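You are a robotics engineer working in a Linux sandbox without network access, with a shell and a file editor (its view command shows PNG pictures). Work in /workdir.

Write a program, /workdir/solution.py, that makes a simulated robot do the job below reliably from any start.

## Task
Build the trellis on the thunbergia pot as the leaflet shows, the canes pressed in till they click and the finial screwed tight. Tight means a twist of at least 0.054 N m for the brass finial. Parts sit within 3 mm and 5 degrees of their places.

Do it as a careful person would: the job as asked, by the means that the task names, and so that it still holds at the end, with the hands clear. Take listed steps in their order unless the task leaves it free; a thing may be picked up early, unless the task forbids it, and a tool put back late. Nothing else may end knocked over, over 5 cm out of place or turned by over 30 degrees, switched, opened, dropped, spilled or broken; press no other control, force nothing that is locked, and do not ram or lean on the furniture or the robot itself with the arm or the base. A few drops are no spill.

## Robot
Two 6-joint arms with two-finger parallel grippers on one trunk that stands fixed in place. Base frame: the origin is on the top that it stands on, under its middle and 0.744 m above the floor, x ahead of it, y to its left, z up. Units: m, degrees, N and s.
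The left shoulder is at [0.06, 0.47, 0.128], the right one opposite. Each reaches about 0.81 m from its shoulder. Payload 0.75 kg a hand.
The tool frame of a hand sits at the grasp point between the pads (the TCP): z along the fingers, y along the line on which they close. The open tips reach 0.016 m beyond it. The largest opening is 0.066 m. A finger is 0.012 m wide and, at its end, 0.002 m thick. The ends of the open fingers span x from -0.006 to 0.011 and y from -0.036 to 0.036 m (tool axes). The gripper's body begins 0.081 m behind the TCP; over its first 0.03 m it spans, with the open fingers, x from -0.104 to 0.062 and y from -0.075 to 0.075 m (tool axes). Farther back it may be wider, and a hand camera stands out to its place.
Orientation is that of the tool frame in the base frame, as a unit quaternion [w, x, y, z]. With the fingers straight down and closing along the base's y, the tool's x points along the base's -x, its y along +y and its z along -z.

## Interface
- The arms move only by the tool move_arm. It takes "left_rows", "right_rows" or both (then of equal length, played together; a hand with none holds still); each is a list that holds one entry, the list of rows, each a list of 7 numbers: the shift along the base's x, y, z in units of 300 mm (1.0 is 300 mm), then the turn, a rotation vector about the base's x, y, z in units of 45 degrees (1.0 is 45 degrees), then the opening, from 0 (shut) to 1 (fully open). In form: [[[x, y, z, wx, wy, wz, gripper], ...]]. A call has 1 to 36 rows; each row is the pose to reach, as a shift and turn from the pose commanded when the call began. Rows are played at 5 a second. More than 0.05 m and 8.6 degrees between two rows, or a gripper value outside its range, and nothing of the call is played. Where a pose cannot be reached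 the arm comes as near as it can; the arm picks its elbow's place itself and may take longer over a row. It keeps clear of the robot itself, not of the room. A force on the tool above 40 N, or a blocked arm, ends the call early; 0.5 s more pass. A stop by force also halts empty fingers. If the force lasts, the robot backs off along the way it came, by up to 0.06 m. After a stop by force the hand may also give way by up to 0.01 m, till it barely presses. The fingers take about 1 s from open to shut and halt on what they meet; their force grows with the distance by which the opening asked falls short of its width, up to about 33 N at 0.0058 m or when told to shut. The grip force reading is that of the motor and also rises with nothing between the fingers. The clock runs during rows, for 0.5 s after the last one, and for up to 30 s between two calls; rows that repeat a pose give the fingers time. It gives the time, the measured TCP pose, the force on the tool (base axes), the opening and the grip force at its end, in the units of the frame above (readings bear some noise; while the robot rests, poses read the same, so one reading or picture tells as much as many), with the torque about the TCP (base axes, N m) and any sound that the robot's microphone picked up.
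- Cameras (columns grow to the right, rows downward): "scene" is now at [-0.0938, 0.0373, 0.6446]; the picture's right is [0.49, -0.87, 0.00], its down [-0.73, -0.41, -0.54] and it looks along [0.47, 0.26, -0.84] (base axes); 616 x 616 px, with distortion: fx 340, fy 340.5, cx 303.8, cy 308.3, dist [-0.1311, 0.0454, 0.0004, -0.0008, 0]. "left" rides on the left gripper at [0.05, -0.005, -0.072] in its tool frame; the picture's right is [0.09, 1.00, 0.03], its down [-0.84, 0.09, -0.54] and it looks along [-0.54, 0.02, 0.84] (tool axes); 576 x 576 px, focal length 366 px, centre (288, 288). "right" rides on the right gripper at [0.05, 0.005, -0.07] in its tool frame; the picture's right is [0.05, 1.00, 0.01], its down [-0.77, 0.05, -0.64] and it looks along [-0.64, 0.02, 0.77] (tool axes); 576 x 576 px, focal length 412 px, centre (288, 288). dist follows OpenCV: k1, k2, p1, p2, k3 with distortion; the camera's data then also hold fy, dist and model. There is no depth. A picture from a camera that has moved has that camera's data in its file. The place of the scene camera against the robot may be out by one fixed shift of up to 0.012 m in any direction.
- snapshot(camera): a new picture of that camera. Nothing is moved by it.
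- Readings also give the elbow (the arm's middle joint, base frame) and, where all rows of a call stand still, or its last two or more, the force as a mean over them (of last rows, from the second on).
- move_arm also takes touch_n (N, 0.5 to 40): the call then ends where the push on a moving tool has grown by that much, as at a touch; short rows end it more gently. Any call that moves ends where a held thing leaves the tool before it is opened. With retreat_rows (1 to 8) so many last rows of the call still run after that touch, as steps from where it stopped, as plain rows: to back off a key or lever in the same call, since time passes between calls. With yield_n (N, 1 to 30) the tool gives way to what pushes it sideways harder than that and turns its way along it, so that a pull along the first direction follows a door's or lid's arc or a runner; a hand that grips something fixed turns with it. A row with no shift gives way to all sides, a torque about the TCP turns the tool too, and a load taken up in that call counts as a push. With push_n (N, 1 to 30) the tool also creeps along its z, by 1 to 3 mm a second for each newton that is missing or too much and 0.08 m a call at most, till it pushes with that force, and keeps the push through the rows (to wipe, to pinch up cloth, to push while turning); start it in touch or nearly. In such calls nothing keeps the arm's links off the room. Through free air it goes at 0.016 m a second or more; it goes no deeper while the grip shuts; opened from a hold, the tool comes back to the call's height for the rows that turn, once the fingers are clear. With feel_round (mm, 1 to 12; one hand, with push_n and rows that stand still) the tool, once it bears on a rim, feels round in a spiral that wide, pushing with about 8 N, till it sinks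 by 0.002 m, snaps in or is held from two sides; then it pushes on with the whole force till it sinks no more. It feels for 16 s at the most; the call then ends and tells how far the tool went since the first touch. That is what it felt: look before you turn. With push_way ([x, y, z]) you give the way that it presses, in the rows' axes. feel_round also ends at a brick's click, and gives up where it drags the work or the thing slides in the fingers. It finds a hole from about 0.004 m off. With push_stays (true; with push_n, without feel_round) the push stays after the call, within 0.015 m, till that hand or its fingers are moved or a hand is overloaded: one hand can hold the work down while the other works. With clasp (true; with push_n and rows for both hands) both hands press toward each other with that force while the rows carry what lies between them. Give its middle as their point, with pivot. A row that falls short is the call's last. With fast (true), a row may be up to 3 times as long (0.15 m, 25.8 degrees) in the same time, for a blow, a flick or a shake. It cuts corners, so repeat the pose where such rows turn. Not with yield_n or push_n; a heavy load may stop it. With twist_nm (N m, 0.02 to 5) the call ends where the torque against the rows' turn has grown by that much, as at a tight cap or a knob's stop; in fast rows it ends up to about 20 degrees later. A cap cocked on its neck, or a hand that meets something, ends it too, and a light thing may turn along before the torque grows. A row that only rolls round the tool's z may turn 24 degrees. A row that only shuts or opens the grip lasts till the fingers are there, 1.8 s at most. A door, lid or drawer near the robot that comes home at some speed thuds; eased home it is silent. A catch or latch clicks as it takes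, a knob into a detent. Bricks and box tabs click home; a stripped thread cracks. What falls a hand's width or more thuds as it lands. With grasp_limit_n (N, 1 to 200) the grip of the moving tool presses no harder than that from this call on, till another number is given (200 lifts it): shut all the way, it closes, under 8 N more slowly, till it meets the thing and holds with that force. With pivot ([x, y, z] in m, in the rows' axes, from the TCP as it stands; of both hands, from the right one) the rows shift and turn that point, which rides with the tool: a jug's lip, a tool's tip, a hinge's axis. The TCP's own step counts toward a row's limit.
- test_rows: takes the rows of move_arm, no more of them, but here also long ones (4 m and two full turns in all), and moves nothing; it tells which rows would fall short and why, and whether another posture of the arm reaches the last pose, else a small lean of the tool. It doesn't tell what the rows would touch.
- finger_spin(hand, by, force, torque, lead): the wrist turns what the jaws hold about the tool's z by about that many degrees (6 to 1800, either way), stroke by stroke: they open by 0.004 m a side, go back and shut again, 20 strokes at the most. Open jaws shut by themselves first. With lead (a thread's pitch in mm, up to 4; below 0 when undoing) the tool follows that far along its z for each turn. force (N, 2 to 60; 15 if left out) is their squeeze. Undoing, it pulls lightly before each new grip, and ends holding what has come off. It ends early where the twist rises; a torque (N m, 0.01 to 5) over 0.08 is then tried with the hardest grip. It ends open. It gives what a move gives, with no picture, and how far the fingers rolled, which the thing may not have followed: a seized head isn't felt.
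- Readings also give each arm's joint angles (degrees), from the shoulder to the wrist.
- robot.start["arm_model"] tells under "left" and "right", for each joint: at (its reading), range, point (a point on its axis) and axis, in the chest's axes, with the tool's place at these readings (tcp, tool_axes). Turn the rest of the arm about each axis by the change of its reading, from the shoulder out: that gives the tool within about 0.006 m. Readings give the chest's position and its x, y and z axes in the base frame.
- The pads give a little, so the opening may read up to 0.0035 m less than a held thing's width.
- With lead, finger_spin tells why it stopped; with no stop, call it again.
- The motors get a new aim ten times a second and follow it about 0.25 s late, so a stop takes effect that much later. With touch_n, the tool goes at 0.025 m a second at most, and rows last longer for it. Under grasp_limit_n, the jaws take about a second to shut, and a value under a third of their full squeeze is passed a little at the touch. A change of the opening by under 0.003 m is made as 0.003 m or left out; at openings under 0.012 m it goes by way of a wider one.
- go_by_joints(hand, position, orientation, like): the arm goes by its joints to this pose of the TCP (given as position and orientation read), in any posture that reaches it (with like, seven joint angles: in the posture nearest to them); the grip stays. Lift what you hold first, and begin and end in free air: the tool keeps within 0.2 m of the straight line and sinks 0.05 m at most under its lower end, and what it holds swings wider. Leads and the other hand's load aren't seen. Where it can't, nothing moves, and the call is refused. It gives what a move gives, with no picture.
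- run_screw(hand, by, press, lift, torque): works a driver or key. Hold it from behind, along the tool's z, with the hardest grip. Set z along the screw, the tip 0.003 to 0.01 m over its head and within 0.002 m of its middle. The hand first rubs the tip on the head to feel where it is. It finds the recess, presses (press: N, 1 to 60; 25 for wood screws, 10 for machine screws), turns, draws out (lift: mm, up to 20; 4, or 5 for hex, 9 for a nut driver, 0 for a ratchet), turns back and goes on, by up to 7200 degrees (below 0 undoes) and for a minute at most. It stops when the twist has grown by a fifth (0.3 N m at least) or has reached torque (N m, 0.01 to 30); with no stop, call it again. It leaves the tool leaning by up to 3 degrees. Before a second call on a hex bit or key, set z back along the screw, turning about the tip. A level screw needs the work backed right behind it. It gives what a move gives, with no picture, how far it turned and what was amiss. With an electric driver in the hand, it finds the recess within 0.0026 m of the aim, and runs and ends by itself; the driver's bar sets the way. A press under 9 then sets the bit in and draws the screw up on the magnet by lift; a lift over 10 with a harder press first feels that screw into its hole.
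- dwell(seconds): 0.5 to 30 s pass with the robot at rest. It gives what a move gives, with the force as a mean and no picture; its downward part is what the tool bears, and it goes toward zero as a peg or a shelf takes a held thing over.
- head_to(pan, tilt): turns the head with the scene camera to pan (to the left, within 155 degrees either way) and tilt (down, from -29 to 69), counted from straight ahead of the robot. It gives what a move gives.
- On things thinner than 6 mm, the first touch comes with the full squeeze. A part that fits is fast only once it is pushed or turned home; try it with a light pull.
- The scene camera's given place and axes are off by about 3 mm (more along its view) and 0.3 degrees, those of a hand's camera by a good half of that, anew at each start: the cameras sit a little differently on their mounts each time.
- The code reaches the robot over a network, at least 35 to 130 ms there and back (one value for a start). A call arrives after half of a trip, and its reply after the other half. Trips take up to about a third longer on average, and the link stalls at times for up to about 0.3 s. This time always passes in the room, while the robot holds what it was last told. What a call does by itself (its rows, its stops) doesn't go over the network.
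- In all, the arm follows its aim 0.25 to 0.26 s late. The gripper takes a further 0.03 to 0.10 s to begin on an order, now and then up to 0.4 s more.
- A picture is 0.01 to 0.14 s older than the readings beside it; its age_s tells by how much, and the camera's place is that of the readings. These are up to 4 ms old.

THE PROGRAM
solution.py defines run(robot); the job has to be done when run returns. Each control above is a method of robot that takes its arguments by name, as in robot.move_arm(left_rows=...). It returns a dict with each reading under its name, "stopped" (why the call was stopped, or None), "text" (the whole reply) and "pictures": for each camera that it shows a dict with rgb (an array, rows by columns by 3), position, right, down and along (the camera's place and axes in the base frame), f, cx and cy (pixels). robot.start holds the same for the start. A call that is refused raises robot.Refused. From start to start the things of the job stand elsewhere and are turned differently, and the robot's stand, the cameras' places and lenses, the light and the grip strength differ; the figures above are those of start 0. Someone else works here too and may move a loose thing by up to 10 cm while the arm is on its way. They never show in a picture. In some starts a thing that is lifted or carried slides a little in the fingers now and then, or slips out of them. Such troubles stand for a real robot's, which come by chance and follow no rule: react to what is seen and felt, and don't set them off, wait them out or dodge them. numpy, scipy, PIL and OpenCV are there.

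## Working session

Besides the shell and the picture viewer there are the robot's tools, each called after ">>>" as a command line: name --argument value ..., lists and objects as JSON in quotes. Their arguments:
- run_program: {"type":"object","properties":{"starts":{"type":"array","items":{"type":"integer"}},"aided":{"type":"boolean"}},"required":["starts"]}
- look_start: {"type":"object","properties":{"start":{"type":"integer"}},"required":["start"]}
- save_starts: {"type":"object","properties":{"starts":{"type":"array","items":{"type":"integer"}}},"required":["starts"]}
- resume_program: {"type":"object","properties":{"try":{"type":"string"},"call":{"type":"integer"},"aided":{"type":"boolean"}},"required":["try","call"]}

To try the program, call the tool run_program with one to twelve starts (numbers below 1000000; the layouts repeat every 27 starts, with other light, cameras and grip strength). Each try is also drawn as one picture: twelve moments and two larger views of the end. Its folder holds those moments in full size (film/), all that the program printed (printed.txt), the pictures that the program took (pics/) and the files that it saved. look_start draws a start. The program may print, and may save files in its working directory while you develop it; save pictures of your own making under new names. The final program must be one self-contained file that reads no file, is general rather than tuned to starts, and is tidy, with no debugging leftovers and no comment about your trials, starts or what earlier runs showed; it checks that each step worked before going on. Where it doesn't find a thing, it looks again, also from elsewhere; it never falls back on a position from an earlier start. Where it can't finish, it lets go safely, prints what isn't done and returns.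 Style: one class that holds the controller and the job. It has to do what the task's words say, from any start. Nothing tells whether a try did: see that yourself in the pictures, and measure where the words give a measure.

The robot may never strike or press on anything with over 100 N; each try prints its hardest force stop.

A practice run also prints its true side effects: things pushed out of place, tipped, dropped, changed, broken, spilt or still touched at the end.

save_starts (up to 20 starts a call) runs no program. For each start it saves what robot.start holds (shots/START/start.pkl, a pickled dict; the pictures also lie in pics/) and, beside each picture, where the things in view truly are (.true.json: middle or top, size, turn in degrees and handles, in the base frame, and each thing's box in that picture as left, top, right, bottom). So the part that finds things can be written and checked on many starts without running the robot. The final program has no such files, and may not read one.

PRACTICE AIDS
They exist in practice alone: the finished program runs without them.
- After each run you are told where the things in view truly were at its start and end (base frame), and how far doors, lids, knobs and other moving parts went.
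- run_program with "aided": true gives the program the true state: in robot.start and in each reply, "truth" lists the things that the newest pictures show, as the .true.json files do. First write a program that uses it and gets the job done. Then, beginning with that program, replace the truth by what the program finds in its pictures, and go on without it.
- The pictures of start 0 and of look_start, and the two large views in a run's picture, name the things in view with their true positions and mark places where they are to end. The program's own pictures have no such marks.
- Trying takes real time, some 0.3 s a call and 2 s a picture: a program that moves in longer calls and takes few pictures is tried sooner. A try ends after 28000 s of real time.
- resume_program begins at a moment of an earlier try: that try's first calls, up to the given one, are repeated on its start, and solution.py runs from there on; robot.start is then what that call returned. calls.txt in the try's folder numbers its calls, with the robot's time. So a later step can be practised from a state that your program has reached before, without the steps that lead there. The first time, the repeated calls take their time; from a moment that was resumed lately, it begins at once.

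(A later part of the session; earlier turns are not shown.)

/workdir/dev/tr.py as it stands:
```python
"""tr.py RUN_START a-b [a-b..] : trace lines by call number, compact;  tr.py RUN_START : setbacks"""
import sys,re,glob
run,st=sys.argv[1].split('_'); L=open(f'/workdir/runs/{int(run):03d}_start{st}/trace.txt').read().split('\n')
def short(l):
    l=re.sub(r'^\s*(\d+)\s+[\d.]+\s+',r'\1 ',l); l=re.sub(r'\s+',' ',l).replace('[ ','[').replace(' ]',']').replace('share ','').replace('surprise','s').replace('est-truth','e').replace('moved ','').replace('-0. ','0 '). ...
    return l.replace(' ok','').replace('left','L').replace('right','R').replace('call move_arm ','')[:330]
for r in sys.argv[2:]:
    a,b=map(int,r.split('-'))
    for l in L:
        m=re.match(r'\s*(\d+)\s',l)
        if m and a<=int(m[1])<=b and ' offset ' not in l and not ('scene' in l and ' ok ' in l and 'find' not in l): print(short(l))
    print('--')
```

>>> run_program --starts '[54,55,56,57,58,59,61,64,66,68,74,76]' --aided true

```text
start 54: the program ran to its end; ended at 952 s after 451 calls; force stops 0; side effects: none; picture: runs/034_start54/film.png
truly, at the start (base frame, m): thunbergia pot middle [0.242, 0.285, 0.088], turned -156.0 degrees; trellis hoop middle [0.448, 0.457, 0.012], turned -132.0 degrees; trellis crown middle [0.608, 0.329, 0.028], turned 143.0 degrees; trellis cane middle [0.125, 0.148, 0.045], turned 84.0 degrees; trellis cane middle [0.16, 0.1, 0.045], turned -147.0 degrees; trellis cane middle [0.194, 0.052, 0.045], turned 93.0 degrees; trellis cane middle [0.229, 0.005, 0.045], turned 106.0 degrees; trellis cane middle [0.078, 0.113, 0.045], turned -50.0 degrees; trellis cane middle [0.112, 0.065, 0.045], turned -164.0 degrees; trellis cane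 middle [0.147, 0.018, 0.045], turned 132.0 degrees; trellis cane middle [0.181, -0.03, 0.045], turned 164.0 degrees; brass finial middle [0.075, 0.318, 0.008], turned 59.0 degrees
truly, at the end (base frame, m): thunbergia pot middle [0.238, 0.289, 0.088], turned -156.0 degrees; trellis hoop middle [0.237, 0.289, 0.157], turned -156.0 degrees; trellis crown middle [0.608, 0.329, 0.028], turned 143.0 degrees; trellis cane middle [0.261, 0.351, 0.2], turned 166.0 degrees; trellis cane middle [0.299, 0.265, 0.2], turned -77.0 degrees; trellis cane middle [0.3, 0.265, 0.11], turned 102.0 degrees; trellis cane middle [0.261, 0.351, 0.11], turned -172.0 degrees; trellis cane middle [0.175, 0.312, 0.2], turned -43.0 degrees; trellis cane middle [0.175, 0.313, 0.11], turned 159.0 degrees; trellis cane middle [0.214, 0.227, 0.11], turned 172.0 degrees; trellis cane middle [0.198, 0.279, 0.072], turned 58.0 degrees; brass finial middle [0.075, 0.318, 0.008], turned 59.0 degrees
98 Setback with the third cane in the pot: the cane 0 slipped out of the left hand
305 Setback with the fourth cane in the hoop: the cane 0 has turned in the fingers
326 Setback with the fourth cane in the hoop: the cane 0 doesn't show where it was
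338 Setback with the fourth cane in the hoop: the cane 0 doesn't show where it was
359 Setback with the fourth cane in the hoop: the cane 0 doesn't show where it was
381 Setback with the fourth cane in the hoop: the right arm fell short of its aim
396 Setback with the fourth cane in the hoop: the cane 0 doesn't show where it was
409 Setback with the fourth cane in the hoop: the cane 0 doesn't show where it was
426 Setback with the fourth cane in the hoop: the cane 0 doesn't show where it was
429 Setback with the fourth cane in the hoop: the right arm fell short of its aim
447 Setback with the fourth cane in the hoop: the cane 0 doesn't show where it was
451 Not done: the fourth cane in the hoop; the crown on the canes; the finial on the crown

start 55: the program ran to its end; ended at 926 s after 409 calls; force stops 0; side effects: none; picture: runs/034_start55/film.png
truly, at the start (base frame, m): thunbergia pot middle [0.241, 0.204, 0.082], turned -136.0 degrees; trellis hoop middle [0.335, 0.441, 0.007], turned 116.0 degrees; trellis crown middle [0.529, 0.362, 0.023], turned 59.0 degrees; trellis cane middle [0.039, 0.209, 0.039], turned -44.0 degrees; trellis cane middle [0.077, 0.165, 0.039], turned -36.0 degrees; trellis cane middle [0.114, 0.121, 0.039], turned -1.0 degrees; trellis cane middle [0.152, 0.077, 0.039], turned -37.0 degrees; trellis cane middle [-0.005, 0.172, 0.039], turned -107.0 degrees; trellis cane middle [0.033, 0.127, 0.039], turned -179.0 degrees; trellis cane middle [0.07, 0.083, 0.039], turned 35.0 degrees; trellis cane middle [0.108, 0.039, 0.039], turned -18.0 degrees; brass finial middle [0.143, -0.068, 0.003], turned -106.0 degrees; cane block middle [0.074, 0.124, 0.002], turned -140.0 degrees
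truly, at the end (base frame, m): thunbergia pot middle [0.238, 0.207, 0.082], turned -137.0 degrees; trellis hoop middle [0.238, 0.207, 0.15], turned -47.0 degrees; trellis crown middle [0.529, 0.362, 0.023], turned 59.0 degrees; trellis cane middle [0.173, 0.21, 0.104], turned -48.0 degrees; trellis cane middle [0.241, 0.273, 0.192], turned 22.0 degrees; trellis cane middle [0.241, 0.273, 0.104], turned -13.0 degrees; trellis cane middle [0.304, 0.204, 0.104], turned 169.0 degrees; trellis cane middle [0.235, 0.142, 0.104], turned -78.0 degrees; trellis cane middle [0.303, 0.205, 0.192], turned -168.0 degrees; trellis cane middle [0.164, 0.177, -0.003], turned -149.0 degrees; trellis cane middle [0.172, 0.21, 0.192], turned 54.0 degrees; brass finial middle [0.143, -0.068, 0.003], turned -106.0 degrees
20 Setback with the first cane in the pot: the cane 0 slipped out of the left hand
62 Setback with the second cane in the pot: the cane 1 slipped out of the left hand
253 Setback with the third cane in the hoop: the cane 0 doesn't show in the left hand
313 Setback with the fourth cane in the hoop: no hand gets at the cane 1
322 Setback with the fourth cane in the hoop: no hand gets at the cane 1
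331 Setback with the fourth cane in the hoop: no hand gets at the cane 1
347 Setback with the fourth cane in the hoop: no hand gets at the cane 1
360 Setback with the fourth cane in the hoop: no hand gets at the cane 1
370 Setback with the fourth cane in the hoop: no hand gets at the cane 1
380 Setback with the fourth cane in the hoop: no hand gets at the cane 1
390 Setback with the fourth cane in the hoop: no hand gets at the cane 1
399 Setback with the fourth cane in the hoop: no hand gets at the cane 1
407 Setback with the fourth cane in the hoop: no hand gets at the cane 1
409 Not done: the fourth cane in the hoop; the crown on the canes; the finial on the crown

start 56: the program ran to its end; ended at 926 s after 417 calls; force stops 0; side effects: none; picture: runs/034_start56/film.png
truly, at the start (base frame, m): thunbergia pot middle [0.209, 0.33, 0.087], turned 155.0 degrees; trellis hoop middle [0.354, 0.124, 0.01], turned 22.0 degrees; trellis crown middle [0.515, 0.324, 0.027], turned -154.0 degrees; trellis cane middle [0.082, 0.241, 0.044], turned -92.0 degrees; trellis cane middle [0.119, 0.195, 0.044], turned -142.0 degrees; trellis cane middle [0.156, 0.15, 0.044], turned -13.0 degrees; trellis cane middle [0.194, 0.105, 0.044], turned 170.0 degrees; trellis cane middle [0.036, 0.203, 0.044], turned -64.0 degrees; trellis cane middle [0.074, 0.158, 0.044], turned -44.0 degrees; trellis cane middle [0.111, 0.113, 0.044], turned 144.0 degrees; trellis cane middle [0.148, 0.067, 0.044], turned 106.0 degrees; brass finial middle [0.334, -0.013, 0.007], turned 24.0 degrees; cane block middle [0.115, 0.154, 0.006], turned -141.0 degrees
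truly, at the end (base frame, m): thunbergia pot middle [0.207, 0.331, 0.087], turned 156.0 degrees; trellis hoop middle [0.207, 0.331, 0.156], turned 65.0 degrees; trellis crown middle [0.515, 0.324, 0.027], turned -154.0 degrees; trellis cane middle [0.114, 0.318, 0.001], turned -165.0 degrees; trellis cane middle [0.184, 0.393, 0.199], turned -137.0 degrees; trellis cane middle [0.144, 0.308, 0.199], turned -43.0 degrees; trellis cane middle [0.184, 0.393, 0.109], turned -80.0 degrees; trellis cane middle [0.23, 0.269, 0.109], turned 124.0 degrees; trellis cane middle [0.269, 0.354, 0.199], turned -41.0 degrees; trellis cane middle [0.145, 0.308, 0.109], turned 171.0 degrees; trellis cane middle [0.269, 0.354, 0.109], turned 142.0 degrees; brass finial middle [0.334, -0.013, 0.007], turned 24.0 degrees; cane block middle [0.115, 0.155, 0.006], turned -140.0 degrees
121 Setback with the fourth cane in the pot: the cane 5 slipped out of the left hand
248 Setback with the third cane in the hoop: the cane 7 slipped out of the left hand
322 Setback with the fourth cane in the hoop: no hand gets at the cane 7
339 Setback with the fourth cane in the hoop: no hand gets at the cane 7
351 Setback with the fourth cane in the hoop: no hand gets at the cane 7
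360 Setback with the fourth cane in the hoop: no hand gets at the cane 7
368 Setback with the fourth cane in the hoop: no hand gets at the cane 7
379 Setback with the fourth cane in the hoop: no hand gets at the cane 7
388 Setback with the fourth cane in the hoop: no hand gets at the cane 7
396 Setback with the fourth cane in the hoop: no hand gets at the cane 7
406 Setback with the fourth cane in the hoop: no hand gets at the cane 7
415 Setback with the fourth cane in the hoop: no hand gets at the cane 7
417 Not done: the fourth cane in the hoop; the crown on the canes; the finial on the crown

start 57: the program ran to its end; ended at 931 s after 494 calls; force stops 0; side effects: none; picture: runs/034_start57/film.png
truly, at the start (base frame, m): thunbergia pot middle [0.355, 0.155, 0.087], turned 23.0 degrees; trellis hoop middle [0.429, 0.469, 0.012], turned 152.0 degrees; trellis crown middle [0.553, 0.273, 0.028], turned 160.0 degrees; trellis cane middle [0.044, 0.164, 0.044], turned -120.0 degrees; trellis cane middle [0.084, 0.122, 0.044], turned -8.0 degrees; trellis cane middle [0.124, 0.08, 0.044], turned 14.0 degrees; trellis cane middle [0.163, 0.038, 0.044], turned 138.0 degrees; trellis cane middle [0.002, 0.124, 0.044], turned 93.0 degrees; trellis cane middle [0.042, 0.082, 0.044], turned 119.0 degrees; trellis cane middle [0.082, 0.04, 0.044], turned 46.0 degrees; trellis cane middle [0.122, -0.002, 0.044], turned -94.0 degrees; brass finial middle [0.145, -0.103, 0.008], turned 14.0 degrees; cane block middle [0.083, 0.081, 0.007], turned -136.0 degrees
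truly, at the end (base frame, m): thunbergia pot middle [0.354, 0.156, 0.087], turned 24.0 degrees; trellis hoop middle [0.354, 0.157, 0.154], turned 115.0 degrees; trellis crown middle [0.354, 0.157, 0.259], turned 115.0 degrees; trellis cane middle [0.332, 0.095, 0.109], turned -79.0 degrees; trellis cane middle [0.293, 0.179, 0.109], turned -107.0 degrees; trellis cane middle [0.416, 0.134, 0.197], turned 67.0 degrees; trellis cane middle [0.293, 0.18, 0.197], turned 173.0 degrees; trellis cane middle [0.377, 0.218, 0.197], turned 78.0 degrees; brass finial middle [0.354, 0.157, 0.304], turned -39.0 degrees; cane block middle [0.082, 0.084, 0.007], turned -136.0 degrees
83 Setback with the third cane in the pot: the cane 4 slipped out of the left hand
309 Setback with the fourth cane in the hoop: the cane 4 slipped out of the left hand
335 Setback with the fourth cane in the hoop: the cane 4 slipped out of the left hand
439 Setback with the finial on the crown: the finial slipped out of the right hand
460 Setback with the finial on the crown: the finial slipped out of the left hand
494  stop
    raise TimeoutError("finial is on its stud")
TimeoutError: finial is on its stud

start 58: the program ran to its end; ended at 1137 s after 539 calls; force stops 0; side effects: none; picture: runs/034_start58/film.png
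truly, at the start (base frame, m): thunbergia pot middle [0.194, 0.167, 0.091], turned 7.0 degrees; trellis hoop middle [0.362, 0.401, 0.014], turned -14.0 degrees; trellis crown middle [0.501, 0.171, 0.031], turned 136.0 degrees; trellis cane middle [0.136, 0.02, 0.048], turned -144.0 degrees; trellis cane middle [0.178, -0.022, 0.048], turned 23.0 degrees; trellis cane middle [0.219, -0.063, 0.048], turned 72.0 degrees; trellis cane middle [0.261, -0.105, 0.048], turned -17.0 degrees; trellis cane middle [0.094, -0.022, 0.048], turned -33.0 degrees; trellis cane middle [0.136, -0.063, 0.048], turned 34.0 degrees; trellis cane middle [0.178, -0.105, 0.048], turned -101.0 degrees; trellis cane middle [0.22, -0.146, 0.048], turned 160.0 degrees; brass finial middle [0.041, -0.141, 0.011], turned -1.0 degrees; cane block middle [0.178, -0.063, 0.009], turned -135.0 degrees; leaflet middle [0.697, 0.093, 0.139], turned -131.0 degrees
truly, at the end (base frame, m): thunbergia pot middle [0.193, 0.168, 0.091], turned 7.0 degrees; trellis hoop middle [0.192, 0.168, 0.16], turned 7.0 degrees; trellis crown middle [0.192, 0.169, 0.266], turned 97.0 degrees; trellis cane middle [0.234, 0.22, 0.113], turned -93.0 degrees; trellis cane middle [0.14, 0.209, 0.113], turned -4.0 degrees; trellis cane middle [0.244, 0.127, 0.203], turned -72.0 degrees; trellis cane middle [0.233, 0.221, 0.203], turned -74.0 degrees; trellis cane middle [0.151, 0.116, 0.203], turned 148.0 degrees; trellis cane middle [0.151, 0.116, 0.113], turned 128.0 degrees; trellis cane middle [0.245, 0.127, 0.113], turned 127.0 degrees; trellis cane middle [0.14, 0.21, 0.203], turned 114.0 degrees; brass finial middle [0.192, 0.169, 0.313], turned -9.0 degrees; cane block middle [0.176, -0.054, 0.009], turned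 -137.0 degrees
61 Setback with the second cane in the pot: the cane 3 slipped out of the left hand
129 Setback with the fourth cane in the pot: the cane 5 slipped out of the left hand
286 Setback with the third cane in the hoop: the right hand doesn't get to its aim
295 Setback with the third cane in the hoop: the cane 3 doesn't show where it was
306 Setback with the third cane in the hoop: the cane 3 doesn't show where it was
315 Setback with the third cane in the hoop: the cane 3 doesn't show where it was
324 Setback with the third cane in the hoop: the cane 3 doesn't show where it was
333 Setback with the third cane in the hoop: the cane 3 doesn't show where it was
341 Setback with the third cane in the hoop: the cane 3 doesn't show where it was
350 Setback with the third cane in the hoop: the cane 3 doesn't show where it was
506 Setback with the finial on the crown: the finial slipped out of the right hand
539  stop
    raise TimeoutError("finial is on its stud")
TimeoutError: finial is on its stud

start 59: the program ran to its end; ended at 1119 s after 577 calls; force stops 0; side effects: none; picture: runs/034_start59/film.png
truly, at the start (base frame, m): thunbergia pot middle [0.273, 0.061, 0.083], turned -82.0 degrees; trellis hoop middle [0.208, 0.344, 0.006], turned -87.0 degrees; trellis crown middle [0.393, 0.347, 0.023], turned 55.0 degrees; trellis cane middle [0.122, -0.15, 0.04], turned 166.0 degrees; trellis cane middle [0.181, -0.142, 0.04], turned -25.0 degrees; trellis cane middle [0.24, -0.134, 0.04], turned 40.0 degrees; trellis cane middle [0.298, -0.126, 0.04], turned 89.0 degrees; trellis cane middle [0.13, -0.208, 0.04], turned -155.0 degrees; trellis cane middle [0.189, -0.2, 0.04], turned -50.0 degrees; trellis cane middle [0.247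, -0.192, 0.04], turned -35.0 degrees; trellis cane middle [0.306, -0.185, 0.04], turned 122.0 degrees; brass finial middle [0.39, -0.187, 0.003], turned 180.0 degrees; cane block middle [0.214, -0.167, 0.002], turned -82.0 degrees
truly, at the end (base frame, m): thunbergia pot middle [0.273, 0.062, 0.083], turned -80.0 degrees; trellis hoop middle [0.273, 0.063, 0.153], turned -170.0 degrees; trellis crown middle [0.272, 0.063, 0.259], turned 100.0 degrees; trellis cane middle [0.312, 0.117, 0.106], turned 116.0 degrees; trellis cane middle [0.218, 0.101, 0.106], turned -2.0 degrees; trellis cane middle [0.311, 0.117, 0.196], turned 19.0 degrees; trellis cane middle [0.234, 0.008, 0.106], turned -16.0 degrees; trellis cane middle [0.328, 0.023, 0.106], turned 163.0 degrees; trellis cane middle [0.218, 0.102, 0.196], turned 108.0 degrees; trellis cane middle [0.234, 0.008, 0.196], turned -174.0 degrees; trellis cane middle [0.327, 0.024, 0.196], turned 8.0 degrees; brass finial middle [0.272, 0.063, 0.307], turned 160.0 degrees; cane block middle [0.213, -0.167, 0.002], turned -84.0 degrees
22 Setback with the first cane in the pot: the cane 2 slipped out of the right hand
172 Setback with the fourth cane in the pot: the cane 1 slipped out of the right hand
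301 Setback with the second cane in the hoop: the cane 2 doesn't show where it was
516 Setback with the finial on the crown: the finial slipped out of the right hand
577  stop
    raise TimeoutError("finial is on its stud")
TimeoutError: finial is on its stud

start 61: the program ran to its end; ended at 940 s after 468 calls; force stops 0; side effects: none; picture: runs/034_start61/film.png
truly, at the start (base frame, m): thunbergia pot middle [0.255, 0.042, 0.084], turned -95.0 degrees; trellis hoop middle [0.022, 0.267, 0.011], turned -9.0 degrees; trellis crown middle [0.247, 0.352, 0.027], turned -10.0 degrees; trellis cane middle [0.057, -0.164, 0.043], turned 138.0 degrees; trellis cane middle [0.113, -0.156, 0.043], turned 19.0 degrees; trellis cane middle [0.169, -0.148, 0.043], turned 169.0 degrees; trellis cane middle [0.224, -0.14, 0.043], turned 44.0 degrees; trellis cane middle [0.065, -0.22, 0.043], turned -71.0 degrees; trellis cane middle [0.121, -0.212, 0.043], turned 91.0 degrees; trellis cane middle [0.177, -0.204, 0.043], turned -96.0 degrees; trellis cane middle [0.233, -0.195, 0.043], turned 133.0 degrees; brass finial middle [0.328, -0.082, 0.008], turned -56.0 degrees; leaflet middle [0.501, 0.423, 0.119], turned -92.0 degrees; cane block middle [0.145, -0.18, 0.007], turned -82.0 degrees
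truly, at the end (base frame, m): thunbergia pot middle [0.254, 0.04, 0.084], turned -95.0 degrees; trellis hoop middle [0.254, 0.04, 0.15], turned -6.0 degrees; trellis crown middle [0.253, 0.04, 0.252], turned -96.0 degrees; trellis cane middle [0.294, -0.009, 0.192], turned -124.0 degrees; trellis cane middle [0.303, 0.081, 0.106], turned -44.0 degrees; trellis cane middle [0.214, 0.089, 0.106], turned -177.0 degrees; trellis cane middle [0.303, 0.081, 0.192], turned 96.0 degrees; trellis cane middle [0.295, -0.009, 0.106], turned -80.0 degrees; trellis cane middle [0.205, 0.0, 0.192], turned 161.0 degrees; trellis cane middle [0.205, 0.0, 0.106], turned -31.0 degrees; trellis cane middle [0.213, 0.089, 0.192], turned 128.0 degrees; brass finial middle [0.253, 0.04, 0.296], turned -25.0 degrees; cane block middle [0.146, -0.179, 0.007], turned -83.0 degrees; leaflet middle [0.501, 0.423, 0.119], turned -92.0 degrees
189 Setback with the first cane in the hoop: the cane 7 slipped out of the left hand
287 Setback with the third cane in the hoop: the cane 2 slipped out of the right hand
432 Setback with the finial on the crown: the finial slipped out of the right hand
468  stop
    raise TimeoutError("finial is on its stud")
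TimeoutError: finial is on its stud

start 64: the program ran to its end; ended at 958 s after 517 calls; force stops 0; side effects: none; picture: runs/034_start64/film.png
truly, at the start (base frame, m): thunbergia pot middle [0.197, 0.319, 0.09], turned 143.0 degrees; trellis hoop middle [0.529, 0.431, 0.014], turned 36.0 degrees; trellis crown middle [0.409, 0.191, 0.03], turned -91.0 degrees; trellis cane middle [0.128, 0.066, 0.047], turned -61.0 degrees; trellis cane middle [0.182, 0.042, 0.047], turned 132.0 degrees; trellis cane middle [0.236, 0.018, 0.047], turned 108.0 degrees; trellis cane middle [0.289, -0.006, 0.047], turned -171.0 degrees; trellis cane middle [0.104, 0.013, 0.047], turned -173.0 degrees; trellis cane middle [0.158, -0.011, 0.047], turned -129.0 degrees; trellis cane middle [0.211, -0.035, 0.047], turned 73.0 degrees; trellis cane middle [0.265, -0.059, 0.047], turned -59.0 degrees; brass finial middle [0.35, 0.045, 0.01], turned 120.0 degrees
truly, at the end (base frame, m): thunbergia pot middle [0.194, 0.323, 0.09], turned 143.0 degrees; trellis hoop middle [0.194, 0.324, 0.158], turned -37.0 degrees; trellis crown middle [0.194, 0.324, 0.264], turned -127.0 degrees; trellis cane middle [0.202, 0.258, 0.202], turned 85.0 degrees; trellis cane middle [0.203, 0.257, 0.112], turned 102.0 degrees; trellis cane middle [0.26, 0.332, 0.202], turned -141.0 degrees; trellis cane middle [0.128, 0.314, 0.112], turned -162.0 degrees; trellis cane middle [0.26, 0.332, 0.112], turned 109.0 degrees; trellis cane middle [0.185, 0.389, 0.202], turned 107.0 degrees; trellis cane middle [0.128, 0.315, 0.202], turned 4.0 degrees; brass finial middle [0.194, 0.324, 0.312], turned -146.0 degrees
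22 Setback with the first cane in the pot: the cane 6 slipped out of the left hand
288 Setback with the third cane in the hoop: the cane 0 slipped out of the left hand
463 Setback with the finial on the crown: the finial slipped out of the left hand
517  stop
    raise TimeoutError("finial is on its stud")
TimeoutError: finial is on its stud

start 66: the program ran to its end; ended at 1087 s after 495 calls; force stops 0; side effects: none; picture: runs/034_start66/film.png
truly, at the start (base frame, m): thunbergia pot middle [0.243, -0.014, 0.081], turned 163.0 degrees; trellis hoop middle [0.145, 0.196, 0.006], turned -20.0 degrees; trellis crown middle [0.428, 0.188, 0.022], turned -21.0 degrees; trellis cane middle [0.19, -0.13, 0.039], turned 83.0 degrees; trellis cane middle [0.242, -0.158, 0.039], turned -25.0 degrees; trellis cane middle [0.293, -0.185, 0.039], turned -1.0 degrees; trellis cane middle [0.345, -0.213, 0.039], turned 48.0 degrees; trellis cane middle [0.163, -0.181, 0.039], turned 27.0 degrees; trellis cane middle [0.214, -0.209, 0.039], turned 111.0 degrees; trellis cane middle [0.265, -0.237, 0.039], turned 123.0 degrees; trellis cane middle [0.317, -0.264, 0.039], turned 9.0 degrees; brass finial middle [0.217, -0.276, 0.002], turned -155.0 degrees; cane block middle [0.254, -0.197, 0.001], turned -118.0 degrees
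truly, at the end (base frame, m): thunbergia pot middle [0.243, -0.015, 0.081], turned 162.0 degrees; trellis hoop middle [0.243, -0.014, 0.15], turned 162.0 degrees; trellis crown middle [0.428, 0.188, 0.022], turned -21.0 degrees; trellis cane middle [0.291, -0.043, 0.072], turned 6.0 degrees; trellis cane middle [0.274, -0.073, 0.104], turned -55.0 degrees; trellis cane middle [0.302, 0.016, 0.104], turned 102.0 degrees; trellis cane middle [0.213, 0.044, 0.104], turned -120.0 degrees; trellis cane middle [0.302, 0.016, 0.193], turned 158.0 degrees; trellis cane middle [0.213, 0.045, 0.193], turned -113.0 degrees; trellis cane middle [0.185, -0.045, 0.193], turned -64.0 degrees; trellis cane middle [0.185, -0.045, 0.104], turned 7.0 degrees; brass finial middle [0.217, -0.276, 0.002], turned -155.0 degrees; cane block middle [0.254, -0.198, 0.001], turned -118.0 degrees
37 Setback with the first cane in the pot: the cane 5 didn't go in
109 Setback with the third cane in the pot: the cane 1 slipped out of the right hand
233 Setback with the first cane in the hoop: the cane 7 slipped out of the right hand
281 Setback with the second cane in the hoop: the cane 7 doesn't show where it was
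373 Setback with the fourth cane in the hoop: the cane 1 doesn't show where it was
388 Setback with the fourth cane in the hoop: the cane 1 doesn't show where it was
403 Setback with the fourth cane in the hoop: the cane 1 doesn't show where it was
415 Setback with the fourth cane in the hoop: the cane 1 doesn't show where it was
428 Setback with the fourth cane in the hoop: the cane 1 doesn't show where it was
442 Setback with the fourth cane in the hoop: the cane 1 doesn't show where it was
455 Setback with the fourth cane in the hoop: the cane 1 doesn't show where it was
468 Setback with the fourth cane in the hoop: the cane 1 doesn't show where it was
480 Setback with the fourth cane in the hoop: the cane 1 doesn't show where it was
493 Setback with the fourth cane in the hoop: the cane 1 doesn't show where it was
495 Not done: the fourth cane in the hoop; the crown on the canes; the finial on the crown

start 68: the program ran to its end; ended at 1096 s after 576 calls; force stops 0; side effects: none; picture: runs/034_start68/film.png
truly, at the start (base frame, m): thunbergia pot middle [0.272, 0.108, 0.083], turned -124.0 degrees; trellis hoop middle [0.176, 0.322, 0.008], turned -151.0 degrees; trellis crown middle [0.411, 0.397, 0.024], turned 129.0 degrees; trellis cane middle [0.214, -0.176, 0.041], turned 85.0 degrees; trellis cane middle [0.27, -0.16, 0.041], turned -37.0 degrees; trellis cane middle [0.327, -0.145, 0.041], turned -102.0 degrees; trellis cane middle [0.383, -0.13, 0.041], turned 162.0 degrees; trellis cane middle [0.23, -0.232, 0.041], turned 72.0 degrees; trellis cane middle [0.286, -0.216, 0.041], turned 93.0 degrees; trellis cane middle [0.342, -0.201, 0.041], turned -40.0 degrees; trellis cane middle [0.398, -0.186, 0.041], turned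 56.0 degrees; brass finial middle [0.121, -0.038, 0.004], turned 159.0 degrees; cane block middle [0.306, -0.181, 0.003], turned -75.0 degrees
truly, at the end (base frame, m): thunbergia pot middle [0.272, 0.109, 0.083], turned -123.0 degrees; trellis hoop middle [0.272, 0.109, 0.151], turned -33.0 degrees; trellis crown middle [0.272, 0.108, 0.256], turned 147.0 degrees; trellis cane middle [0.286, 0.044, 0.194], turned -45.0 degrees; trellis cane middle [0.258, 0.174, 0.105], turned -46.0 degrees; trellis cane middle [0.336, 0.123, 0.105], turned 123.0 degrees; trellis cane middle [0.259, 0.173, 0.194], turned 127.0 degrees; trellis cane middle [0.208, 0.095, 0.194], turned 16.0 degrees; trellis cane middle [0.285, 0.045, 0.105], turned -107.0 degrees; trellis cane middle [0.208, 0.096, 0.105], turned -42.0 degrees; brass finial middle [0.272, 0.108, 0.302], turned 153.0 degrees; cane block middle [0.303, -0.178, 0.003], turned -74.0 degrees
21 Setback with the first cane in the pot: the cane 7 slipped out of the left hand
404 Setback with the fourth cane in the hoop: the cane 7 slipped out of the right hand
509 Setback with the finial on the crown: the left hand doesn't get to its aim
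533 Setback with the finial on the crown: the finial slipped out of the right hand
576  stop
    raise TimeoutError("finial is on its stud")
TimeoutError: finial is on its stud

start 74: the program ran to its end; ended at 304 s after 117 calls; force stops 0; side effects: none; picture: runs/034_start74/film.png
truly, at the start (base frame, m): thunbergia pot middle [0.356, 0.092, 0.088], turned 135.0 degrees; trellis hoop middle [0.372, 0.544, 0.011], turned 141.0 degrees; trellis crown middle [0.531, 0.302, 0.028], turned 142.0 degrees; trellis cane middle [0.063, 0.183, 0.045], turned 39.0 degrees; trellis cane middle [0.108, 0.145, 0.045], turned -136.0 degrees; trellis cane middle [0.153, 0.106, 0.045], turned -140.0 degrees; trellis cane middle [0.197, 0.068, 0.045], turned 17.0 degrees; trellis cane middle [0.025, 0.139, 0.045], turned -180.0 degrees; trellis cane middle [0.07, 0.1, 0.045], turned 36.0 degrees; trellis cane middle [0.114, 0.062, 0.045], turned 5.0 degrees; trellis cane middle [0.159, 0.023, 0.045], turned 132.0 degrees; brass finial middle [-0.044, 0.064, 0.008], turned -125.0 degrees; cane block middle [0.111, 0.103, 0.006], turned -131.0 degrees
truly, at the end (base frame, m): thunbergia pot middle [0.387, 0.136, 0.088], turned 135.0 degrees; trellis hoop middle [0.372, 0.544, 0.011], turned 141.0 degrees; trellis crown middle [0.531, 0.302, 0.028], turned 142.0 degrees; trellis cane middle [0.063, 0.183, 0.045], turned 39.0 degrees; trellis cane middle [0.108, 0.145, 0.045], turned -136.0 degrees; trellis cane middle [0.331, -0.025, 0.002], turned -155.0 degrees; trellis cane middle [0.197, 0.068, 0.045], turned 17.0 degrees; trellis cane middle [0.025, 0.139, 0.045], turned -180.0 degrees; trellis cane middle [0.069, 0.1, 0.045], turned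 36.0 degrees; trellis cane middle [0.114, 0.062, 0.045], turned 5.0 degrees; trellis cane middle [0.158, 0.023, 0.045], turned 132.0 degrees; brass finial middle [-0.044, 0.064, 0.008], turned -125.0 degrees
37 Setback with the first cane in the pot: the cane 1 didn't go in
45 Setback with the first cane in the pot: the pot doesn't show where it was
53 Setback with the first cane in the pot: the pot doesn't show where it was
60 Setback with the first cane in the pot: the pot doesn't show where it was
68 Setback with the first cane in the pot: the pot doesn't show where it was
75 Setback with the first cane in the pot: the pot doesn't show where it was
83 Setback with the first cane in the pot: the pot doesn't show where it was
91 Setback with the first cane in the pot: the pot doesn't show where it was
99 Setback with the first cane in the pot: the pot doesn't show where it was
107 Setback with the first cane in the pot: the pot doesn't show where it was
117 Not done: the first cane in the pot; the second cane in the pot; the third cane in the pot; the fourth cane in the pot; the hoop on the canes; the first cane in the hoop; the second cane in the hoop; the third cane in the hoop; the fourth cane in the hoop; the

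start 76: the program ran to its end; ended at 939 s after 399 calls; force stops 2, the hardest at 55 N; side effects: none; picture: runs/034_start76/film.png
truly, at the start (base frame, m): thunbergia pot middle [0.378, 0.149, 0.087], turned -116.0 degrees; trellis hoop middle [0.488, 0.45, 0.01], turned -99.0 degrees; trellis crown middle [0.623, 0.258, 0.027], turned 126.0 degrees; trellis cane middle [0.055, 0.19, 0.044], turned -122.0 degrees; trellis cane middle [0.099, 0.151, 0.044], turned -64.0 degrees; trellis cane middle [0.143, 0.111, 0.044], turned 104.0 degrees; trellis cane middle [0.187, 0.071, 0.044], turned 107.0 degrees; trellis cane middle [0.015, 0.146, 0.044], turned 179.0 degrees; trellis cane middle [0.059, 0.107, 0.044], turned 111.0 degrees; trellis cane middle [0.103, 0.067, 0.044], turned -50.0 degrees; trellis cane middle [0.147, 0.027, 0.044], turned 12.0 degrees; brass finial middle [0.241, 0.108, 0.007], turned 65.0 degrees; cane block middle [0.101, 0.109, 0.005], turned -132.0 degrees
truly, at the end (base frame, m): thunbergia pot middle [0.378, 0.149, 0.087], turned -117.0 degrees; trellis hoop middle [0.488, 0.45, 0.01], turned -99.0 degrees; trellis crown middle [0.387, 0.112, 0.154], turned 93.0 degrees; trellis cane middle [0.054, 0.191, 0.044], turned -122.0 degrees; trellis cane middle [0.399, 0.085, 0.11], turned -31.0 degrees; trellis cane middle [0.357, 0.212, 0.11], turned -145.0 degrees; trellis cane middle [0.213, 0.093, 0.001], turned -141.0 degrees; trellis cane middle [0.014, 0.147, 0.044], turned 179.0 degrees; trellis cane middle [0.059, 0.108, 0.044], turned 112.0 degrees; trellis cane middle [0.314, 0.128, 0.11], turned 48.0 degrees; brass finial middle [0.238, 0.108, 0.006], turned 166.0 degrees
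72 Setback with the third cane in the pot: the cane 4 slipped out of the left hand
149 Setback with the hoop on the canes: the left arm was stopped: stopped in row 5 (left hand): the force on the tool passed its limit at 55 N (the readings are from after the stop); the commanded pose is now the measured one
163 Setback with the hoop on the canes: the left arm was stopped: stopped in row 7 (left hand): the force on the tool passed its limit at 47 N (the readings are from after the stop); the commanded pose is now the measured one
199 Setback with the hoop on the canes: the hoop doesn't sit right
213 Setback with the hoop on the canes: the fingers missed the hoop
242 Setback with the hoop on the canes: the hoop isn't found
266 Setback with the hoop on the canes: the hoop doesn't show where it was
296 Setback with the hoop on the canes: the hoop isn't found
333 Setback with the hoop on the canes: the hoop isn't found
365 Setback with the hoop on the canes: the hoop isn't found
398 Setback with the hoop on the canes: the hoop isn't found
399 Not done: the hoop on the canes; the first cane in the hoop; the second cane in the hoop; the third cane in the hoop; the fourth cane in the hoop; the crown on the canes; the finial on the crown
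```

```bash
cd /workdir/dev && python3 tr.py 34_76 0-3 72-82 140-150 | cut -c1-200 | head -50; python3 tr.py 34_74 28-56 | cut -c1-200; grep "scene pot" ../runs/034_start74/trace.txt | cut -c1-200 | head -4
```

```text
0 v000 scene find pot table merit 0.91 n 234 [387 141 -5] | e [6.2 -9.4 1] lean 0.0/0
0 v000 scene find block table merit 0.92 n 114 [108 96 -4] 
0 v000 scene find crown table merit 0.80 n 127 [495 441 -5] | e [-126.9 183.8 0.5] lean 0.0/0
0 v000 scene find hoop pot no merit 0.28 n 63 [384 140 142] 
0 v000 scene find hoop table merit 0.74 n 99 [618 246 -5] | e [134.8 -203.1 1.1] lean 0.0/0
0 v000 scene find finial crown no merit 0.00 n 0 [498 442 49] 
0 v000 scene find finial table merit 0.84 n 21 [236 79 8] | e [6.7 -8.6 0.5] lean 90.0/90
0 RECOVER
3 STEP the first cane in the pot
3 travel L [347 268 212] tilt 30 q [22 -14 113 26 64 -61]
--
72 Setback with the third cane in the pot: the cane 4 slipped out of the L hand
72 RECOVER
73 opening 9.0 -> 9.9 0.1
74 settle [1.4 0 -7.1]
77 v018 scene find cane 4 block no merit 0.14 n 4 [105 69 3] 
77 v018 scene find cane 4 block no merit 0.41 n 12 [189 74 3] 
77 v018 scene find cane 4 block no merit 0.19 n 6 [144 113 3] 
77 v018 scene find cane 4 table merit 0.87 n 40 [179 138 4] | e [0.5 1.6 2.5] lean 90.0/90
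77 STEP the third cane in the pot
77 travel L [151 29 125] tilt 1 q [79 20 83 -1 77 61]
80 v019 L cane 0 0.90/0.90 n 82 s 2 [-1.3 -0.8 0.3 0 0.9 -1.6] | e [0.8 -0.4 2.5] lean 0.1/0
82 settle [0.4 -3.1 1.2] [-0.6 0.5 -0.4]
--
142 settle [-1.1 -0.1 -16.6] [0.6 -0.3 -2]
142 STEP the hoop on the canes
142 travel L [548 269 71] tilt 0 q [23 39 62 -1 80 99]
145 v032 L hoop 0.68/0.75/0.82 n 176 s 9 [4.9 -9.3 -7.3 -0.1 -0.9 1.4] | e [132.4 -193.4 2] lean 0.1/0
146 settle [0.4 -1.5 1.6]
148 v033 L hoop 0.33/0.77/0.83 n 205 s 4 [-1.5 -10.1 -1.2 0 0.5 -1.7] | e [139.3 -194.9 2] lean 0.1/0
149 {} STOPPED stopped in row 5 (L hand): the force on the tool passed its limit at 55 N (the readings are from after the stop); the commanded pose is now the measured one | F [2.7, -1.3, 5.5]
149 settle
149 Setback with the hoop on the canes: the L arm was stopped: stopped in row 5 (L hand): the force on the tool passed its limit at 55 N (the readings are from after the stop); the commanded pose is n
149 RECOVER
150 opening 42.9 -> 43.0 0.8
--
33 settle [0.5 -0.7 2.5] [-0.4 -0.8 2.1] [-1.6 0.1 -1.5] [0.4 1.6 -1.6] [-0.9 0.2 -1.1] [0.6 0.6 -1.3]
35 {'push_n': 10} | F [1.4, 0.8, 12.8]
37 v010 L pot 0.94 n 97 s 0 [0.5 -0.1 -0.4 0 -0.2 -0.1] | e [-7.5 -12.8 -0] lean 0.2/0
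37 v010 L cane 1 0.97 n 86 s 1 [0 0.9 0.6 0.7 0 -0] | e [-8.2 -14.4 3.6] lean 0.8/1
37 Setback with the first cane in the pot: the cane 1 didn't go in
37 RECOVER
38 settle [0.3 -0.8 -5.8]
41 v011 scene pot FAIL 0.19/0.23/0.22 n 62 s 3 [0 0 0 0 0 -0] | e [-7.5 -12.8 -0.1] lean 0.2/0
41 v011 scene cane 5 FAIL 0.18/0.18/0.19 n 6 s 0 [0 0 0 0 0 0] | e [69.1 -5.7 0.1] lean 1.1/0
41 v011 scene find pot table merit 0.95 n 265 [408 171 -4] | e [22.9 31.4 -0.2] lean 0.1/0
41 STEP the first cane in the pot
42 v012 L cane 1 0.87/0.89 n 74 s 2 [-0.2 -0.2 0.3 0 0.1 0] | e [1.1 -6.8 4.8] lean 3.3/3
42 travel L [473 167 177] tilt 1 q [36 33 51 -3 96 -142]
45 v013 L cane 1 0.82/0.84/0.83 n 70 s 3 [-0.2 0.1 0.1 -0.1 0.2 -0] | e [-8.3 -15.1 3.2] lean 0.7/1
45 v013 L pot FAIL 0.10/0.13/0.22 n 31 s 5 [0 0 0 0 0 -0] | e [22.9 31.4 -0.3] lean 0.1/0
45 Setback with the first cane in the pot: the pot doesn't show where it was
45 RECOVER
46 settle [-0.6 -1.3 -0.4]
49 v014 scene find pot table merit 0.95 n 265 [408 171 -4] | e [22.8 31.3 -0.3] lean 0.1/0
49 STEP the first cane in the pot
50 v015 L cane 1 0.93 n 81 s 1 [-0.1 -0.1 0.2 -0.1 0.1 0] | e [1 -6.2 4.9] lean 4.0/3
50 travel L [479 168 177] tilt 0 q [35 34 50 -2 96 37]
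53 v016 L cane 1 0.95 n 83 s 1 [-0.1 0 -0.1 0 0.1 -0] | e [-6.9 -15.3 3.4] lean 0.4/1
53 v016 L pot FAIL 0.11/0.19/0.21 n 22 s 1 [0 0 0 0 0 0] | e [22.8 31.4 -0.3] lean 0.1/0
53 Setback with the first cane in the pot: the pot doesn't show where it was
53 RECOVER
54 settle [-0.3 0.9 -0.6]
56 v017 scene find pot table merit 0.95 n 265 [408 171 -4] | e [22.7 31.3 -0.3] lean 0.1/0
56 STEP the first cane in the pot
--
   3   15.3   v001 scene pot ok share 0.93 n 274 surprise 0 moved [-0.1 -0.   0.2  0.  -0.1  0. ] | est-truth [ 3.6 12.8 -2.3] lean 0.1/0
  41   91.2   v011 scene pot FAIL share 0.19/0.23/0.22 n 62 surprise 3 moved [ 0.  0.  0. -0. -0. -0.] | est-truth [ -7.5 -12.8  -0.1] lean 0.2/0
```

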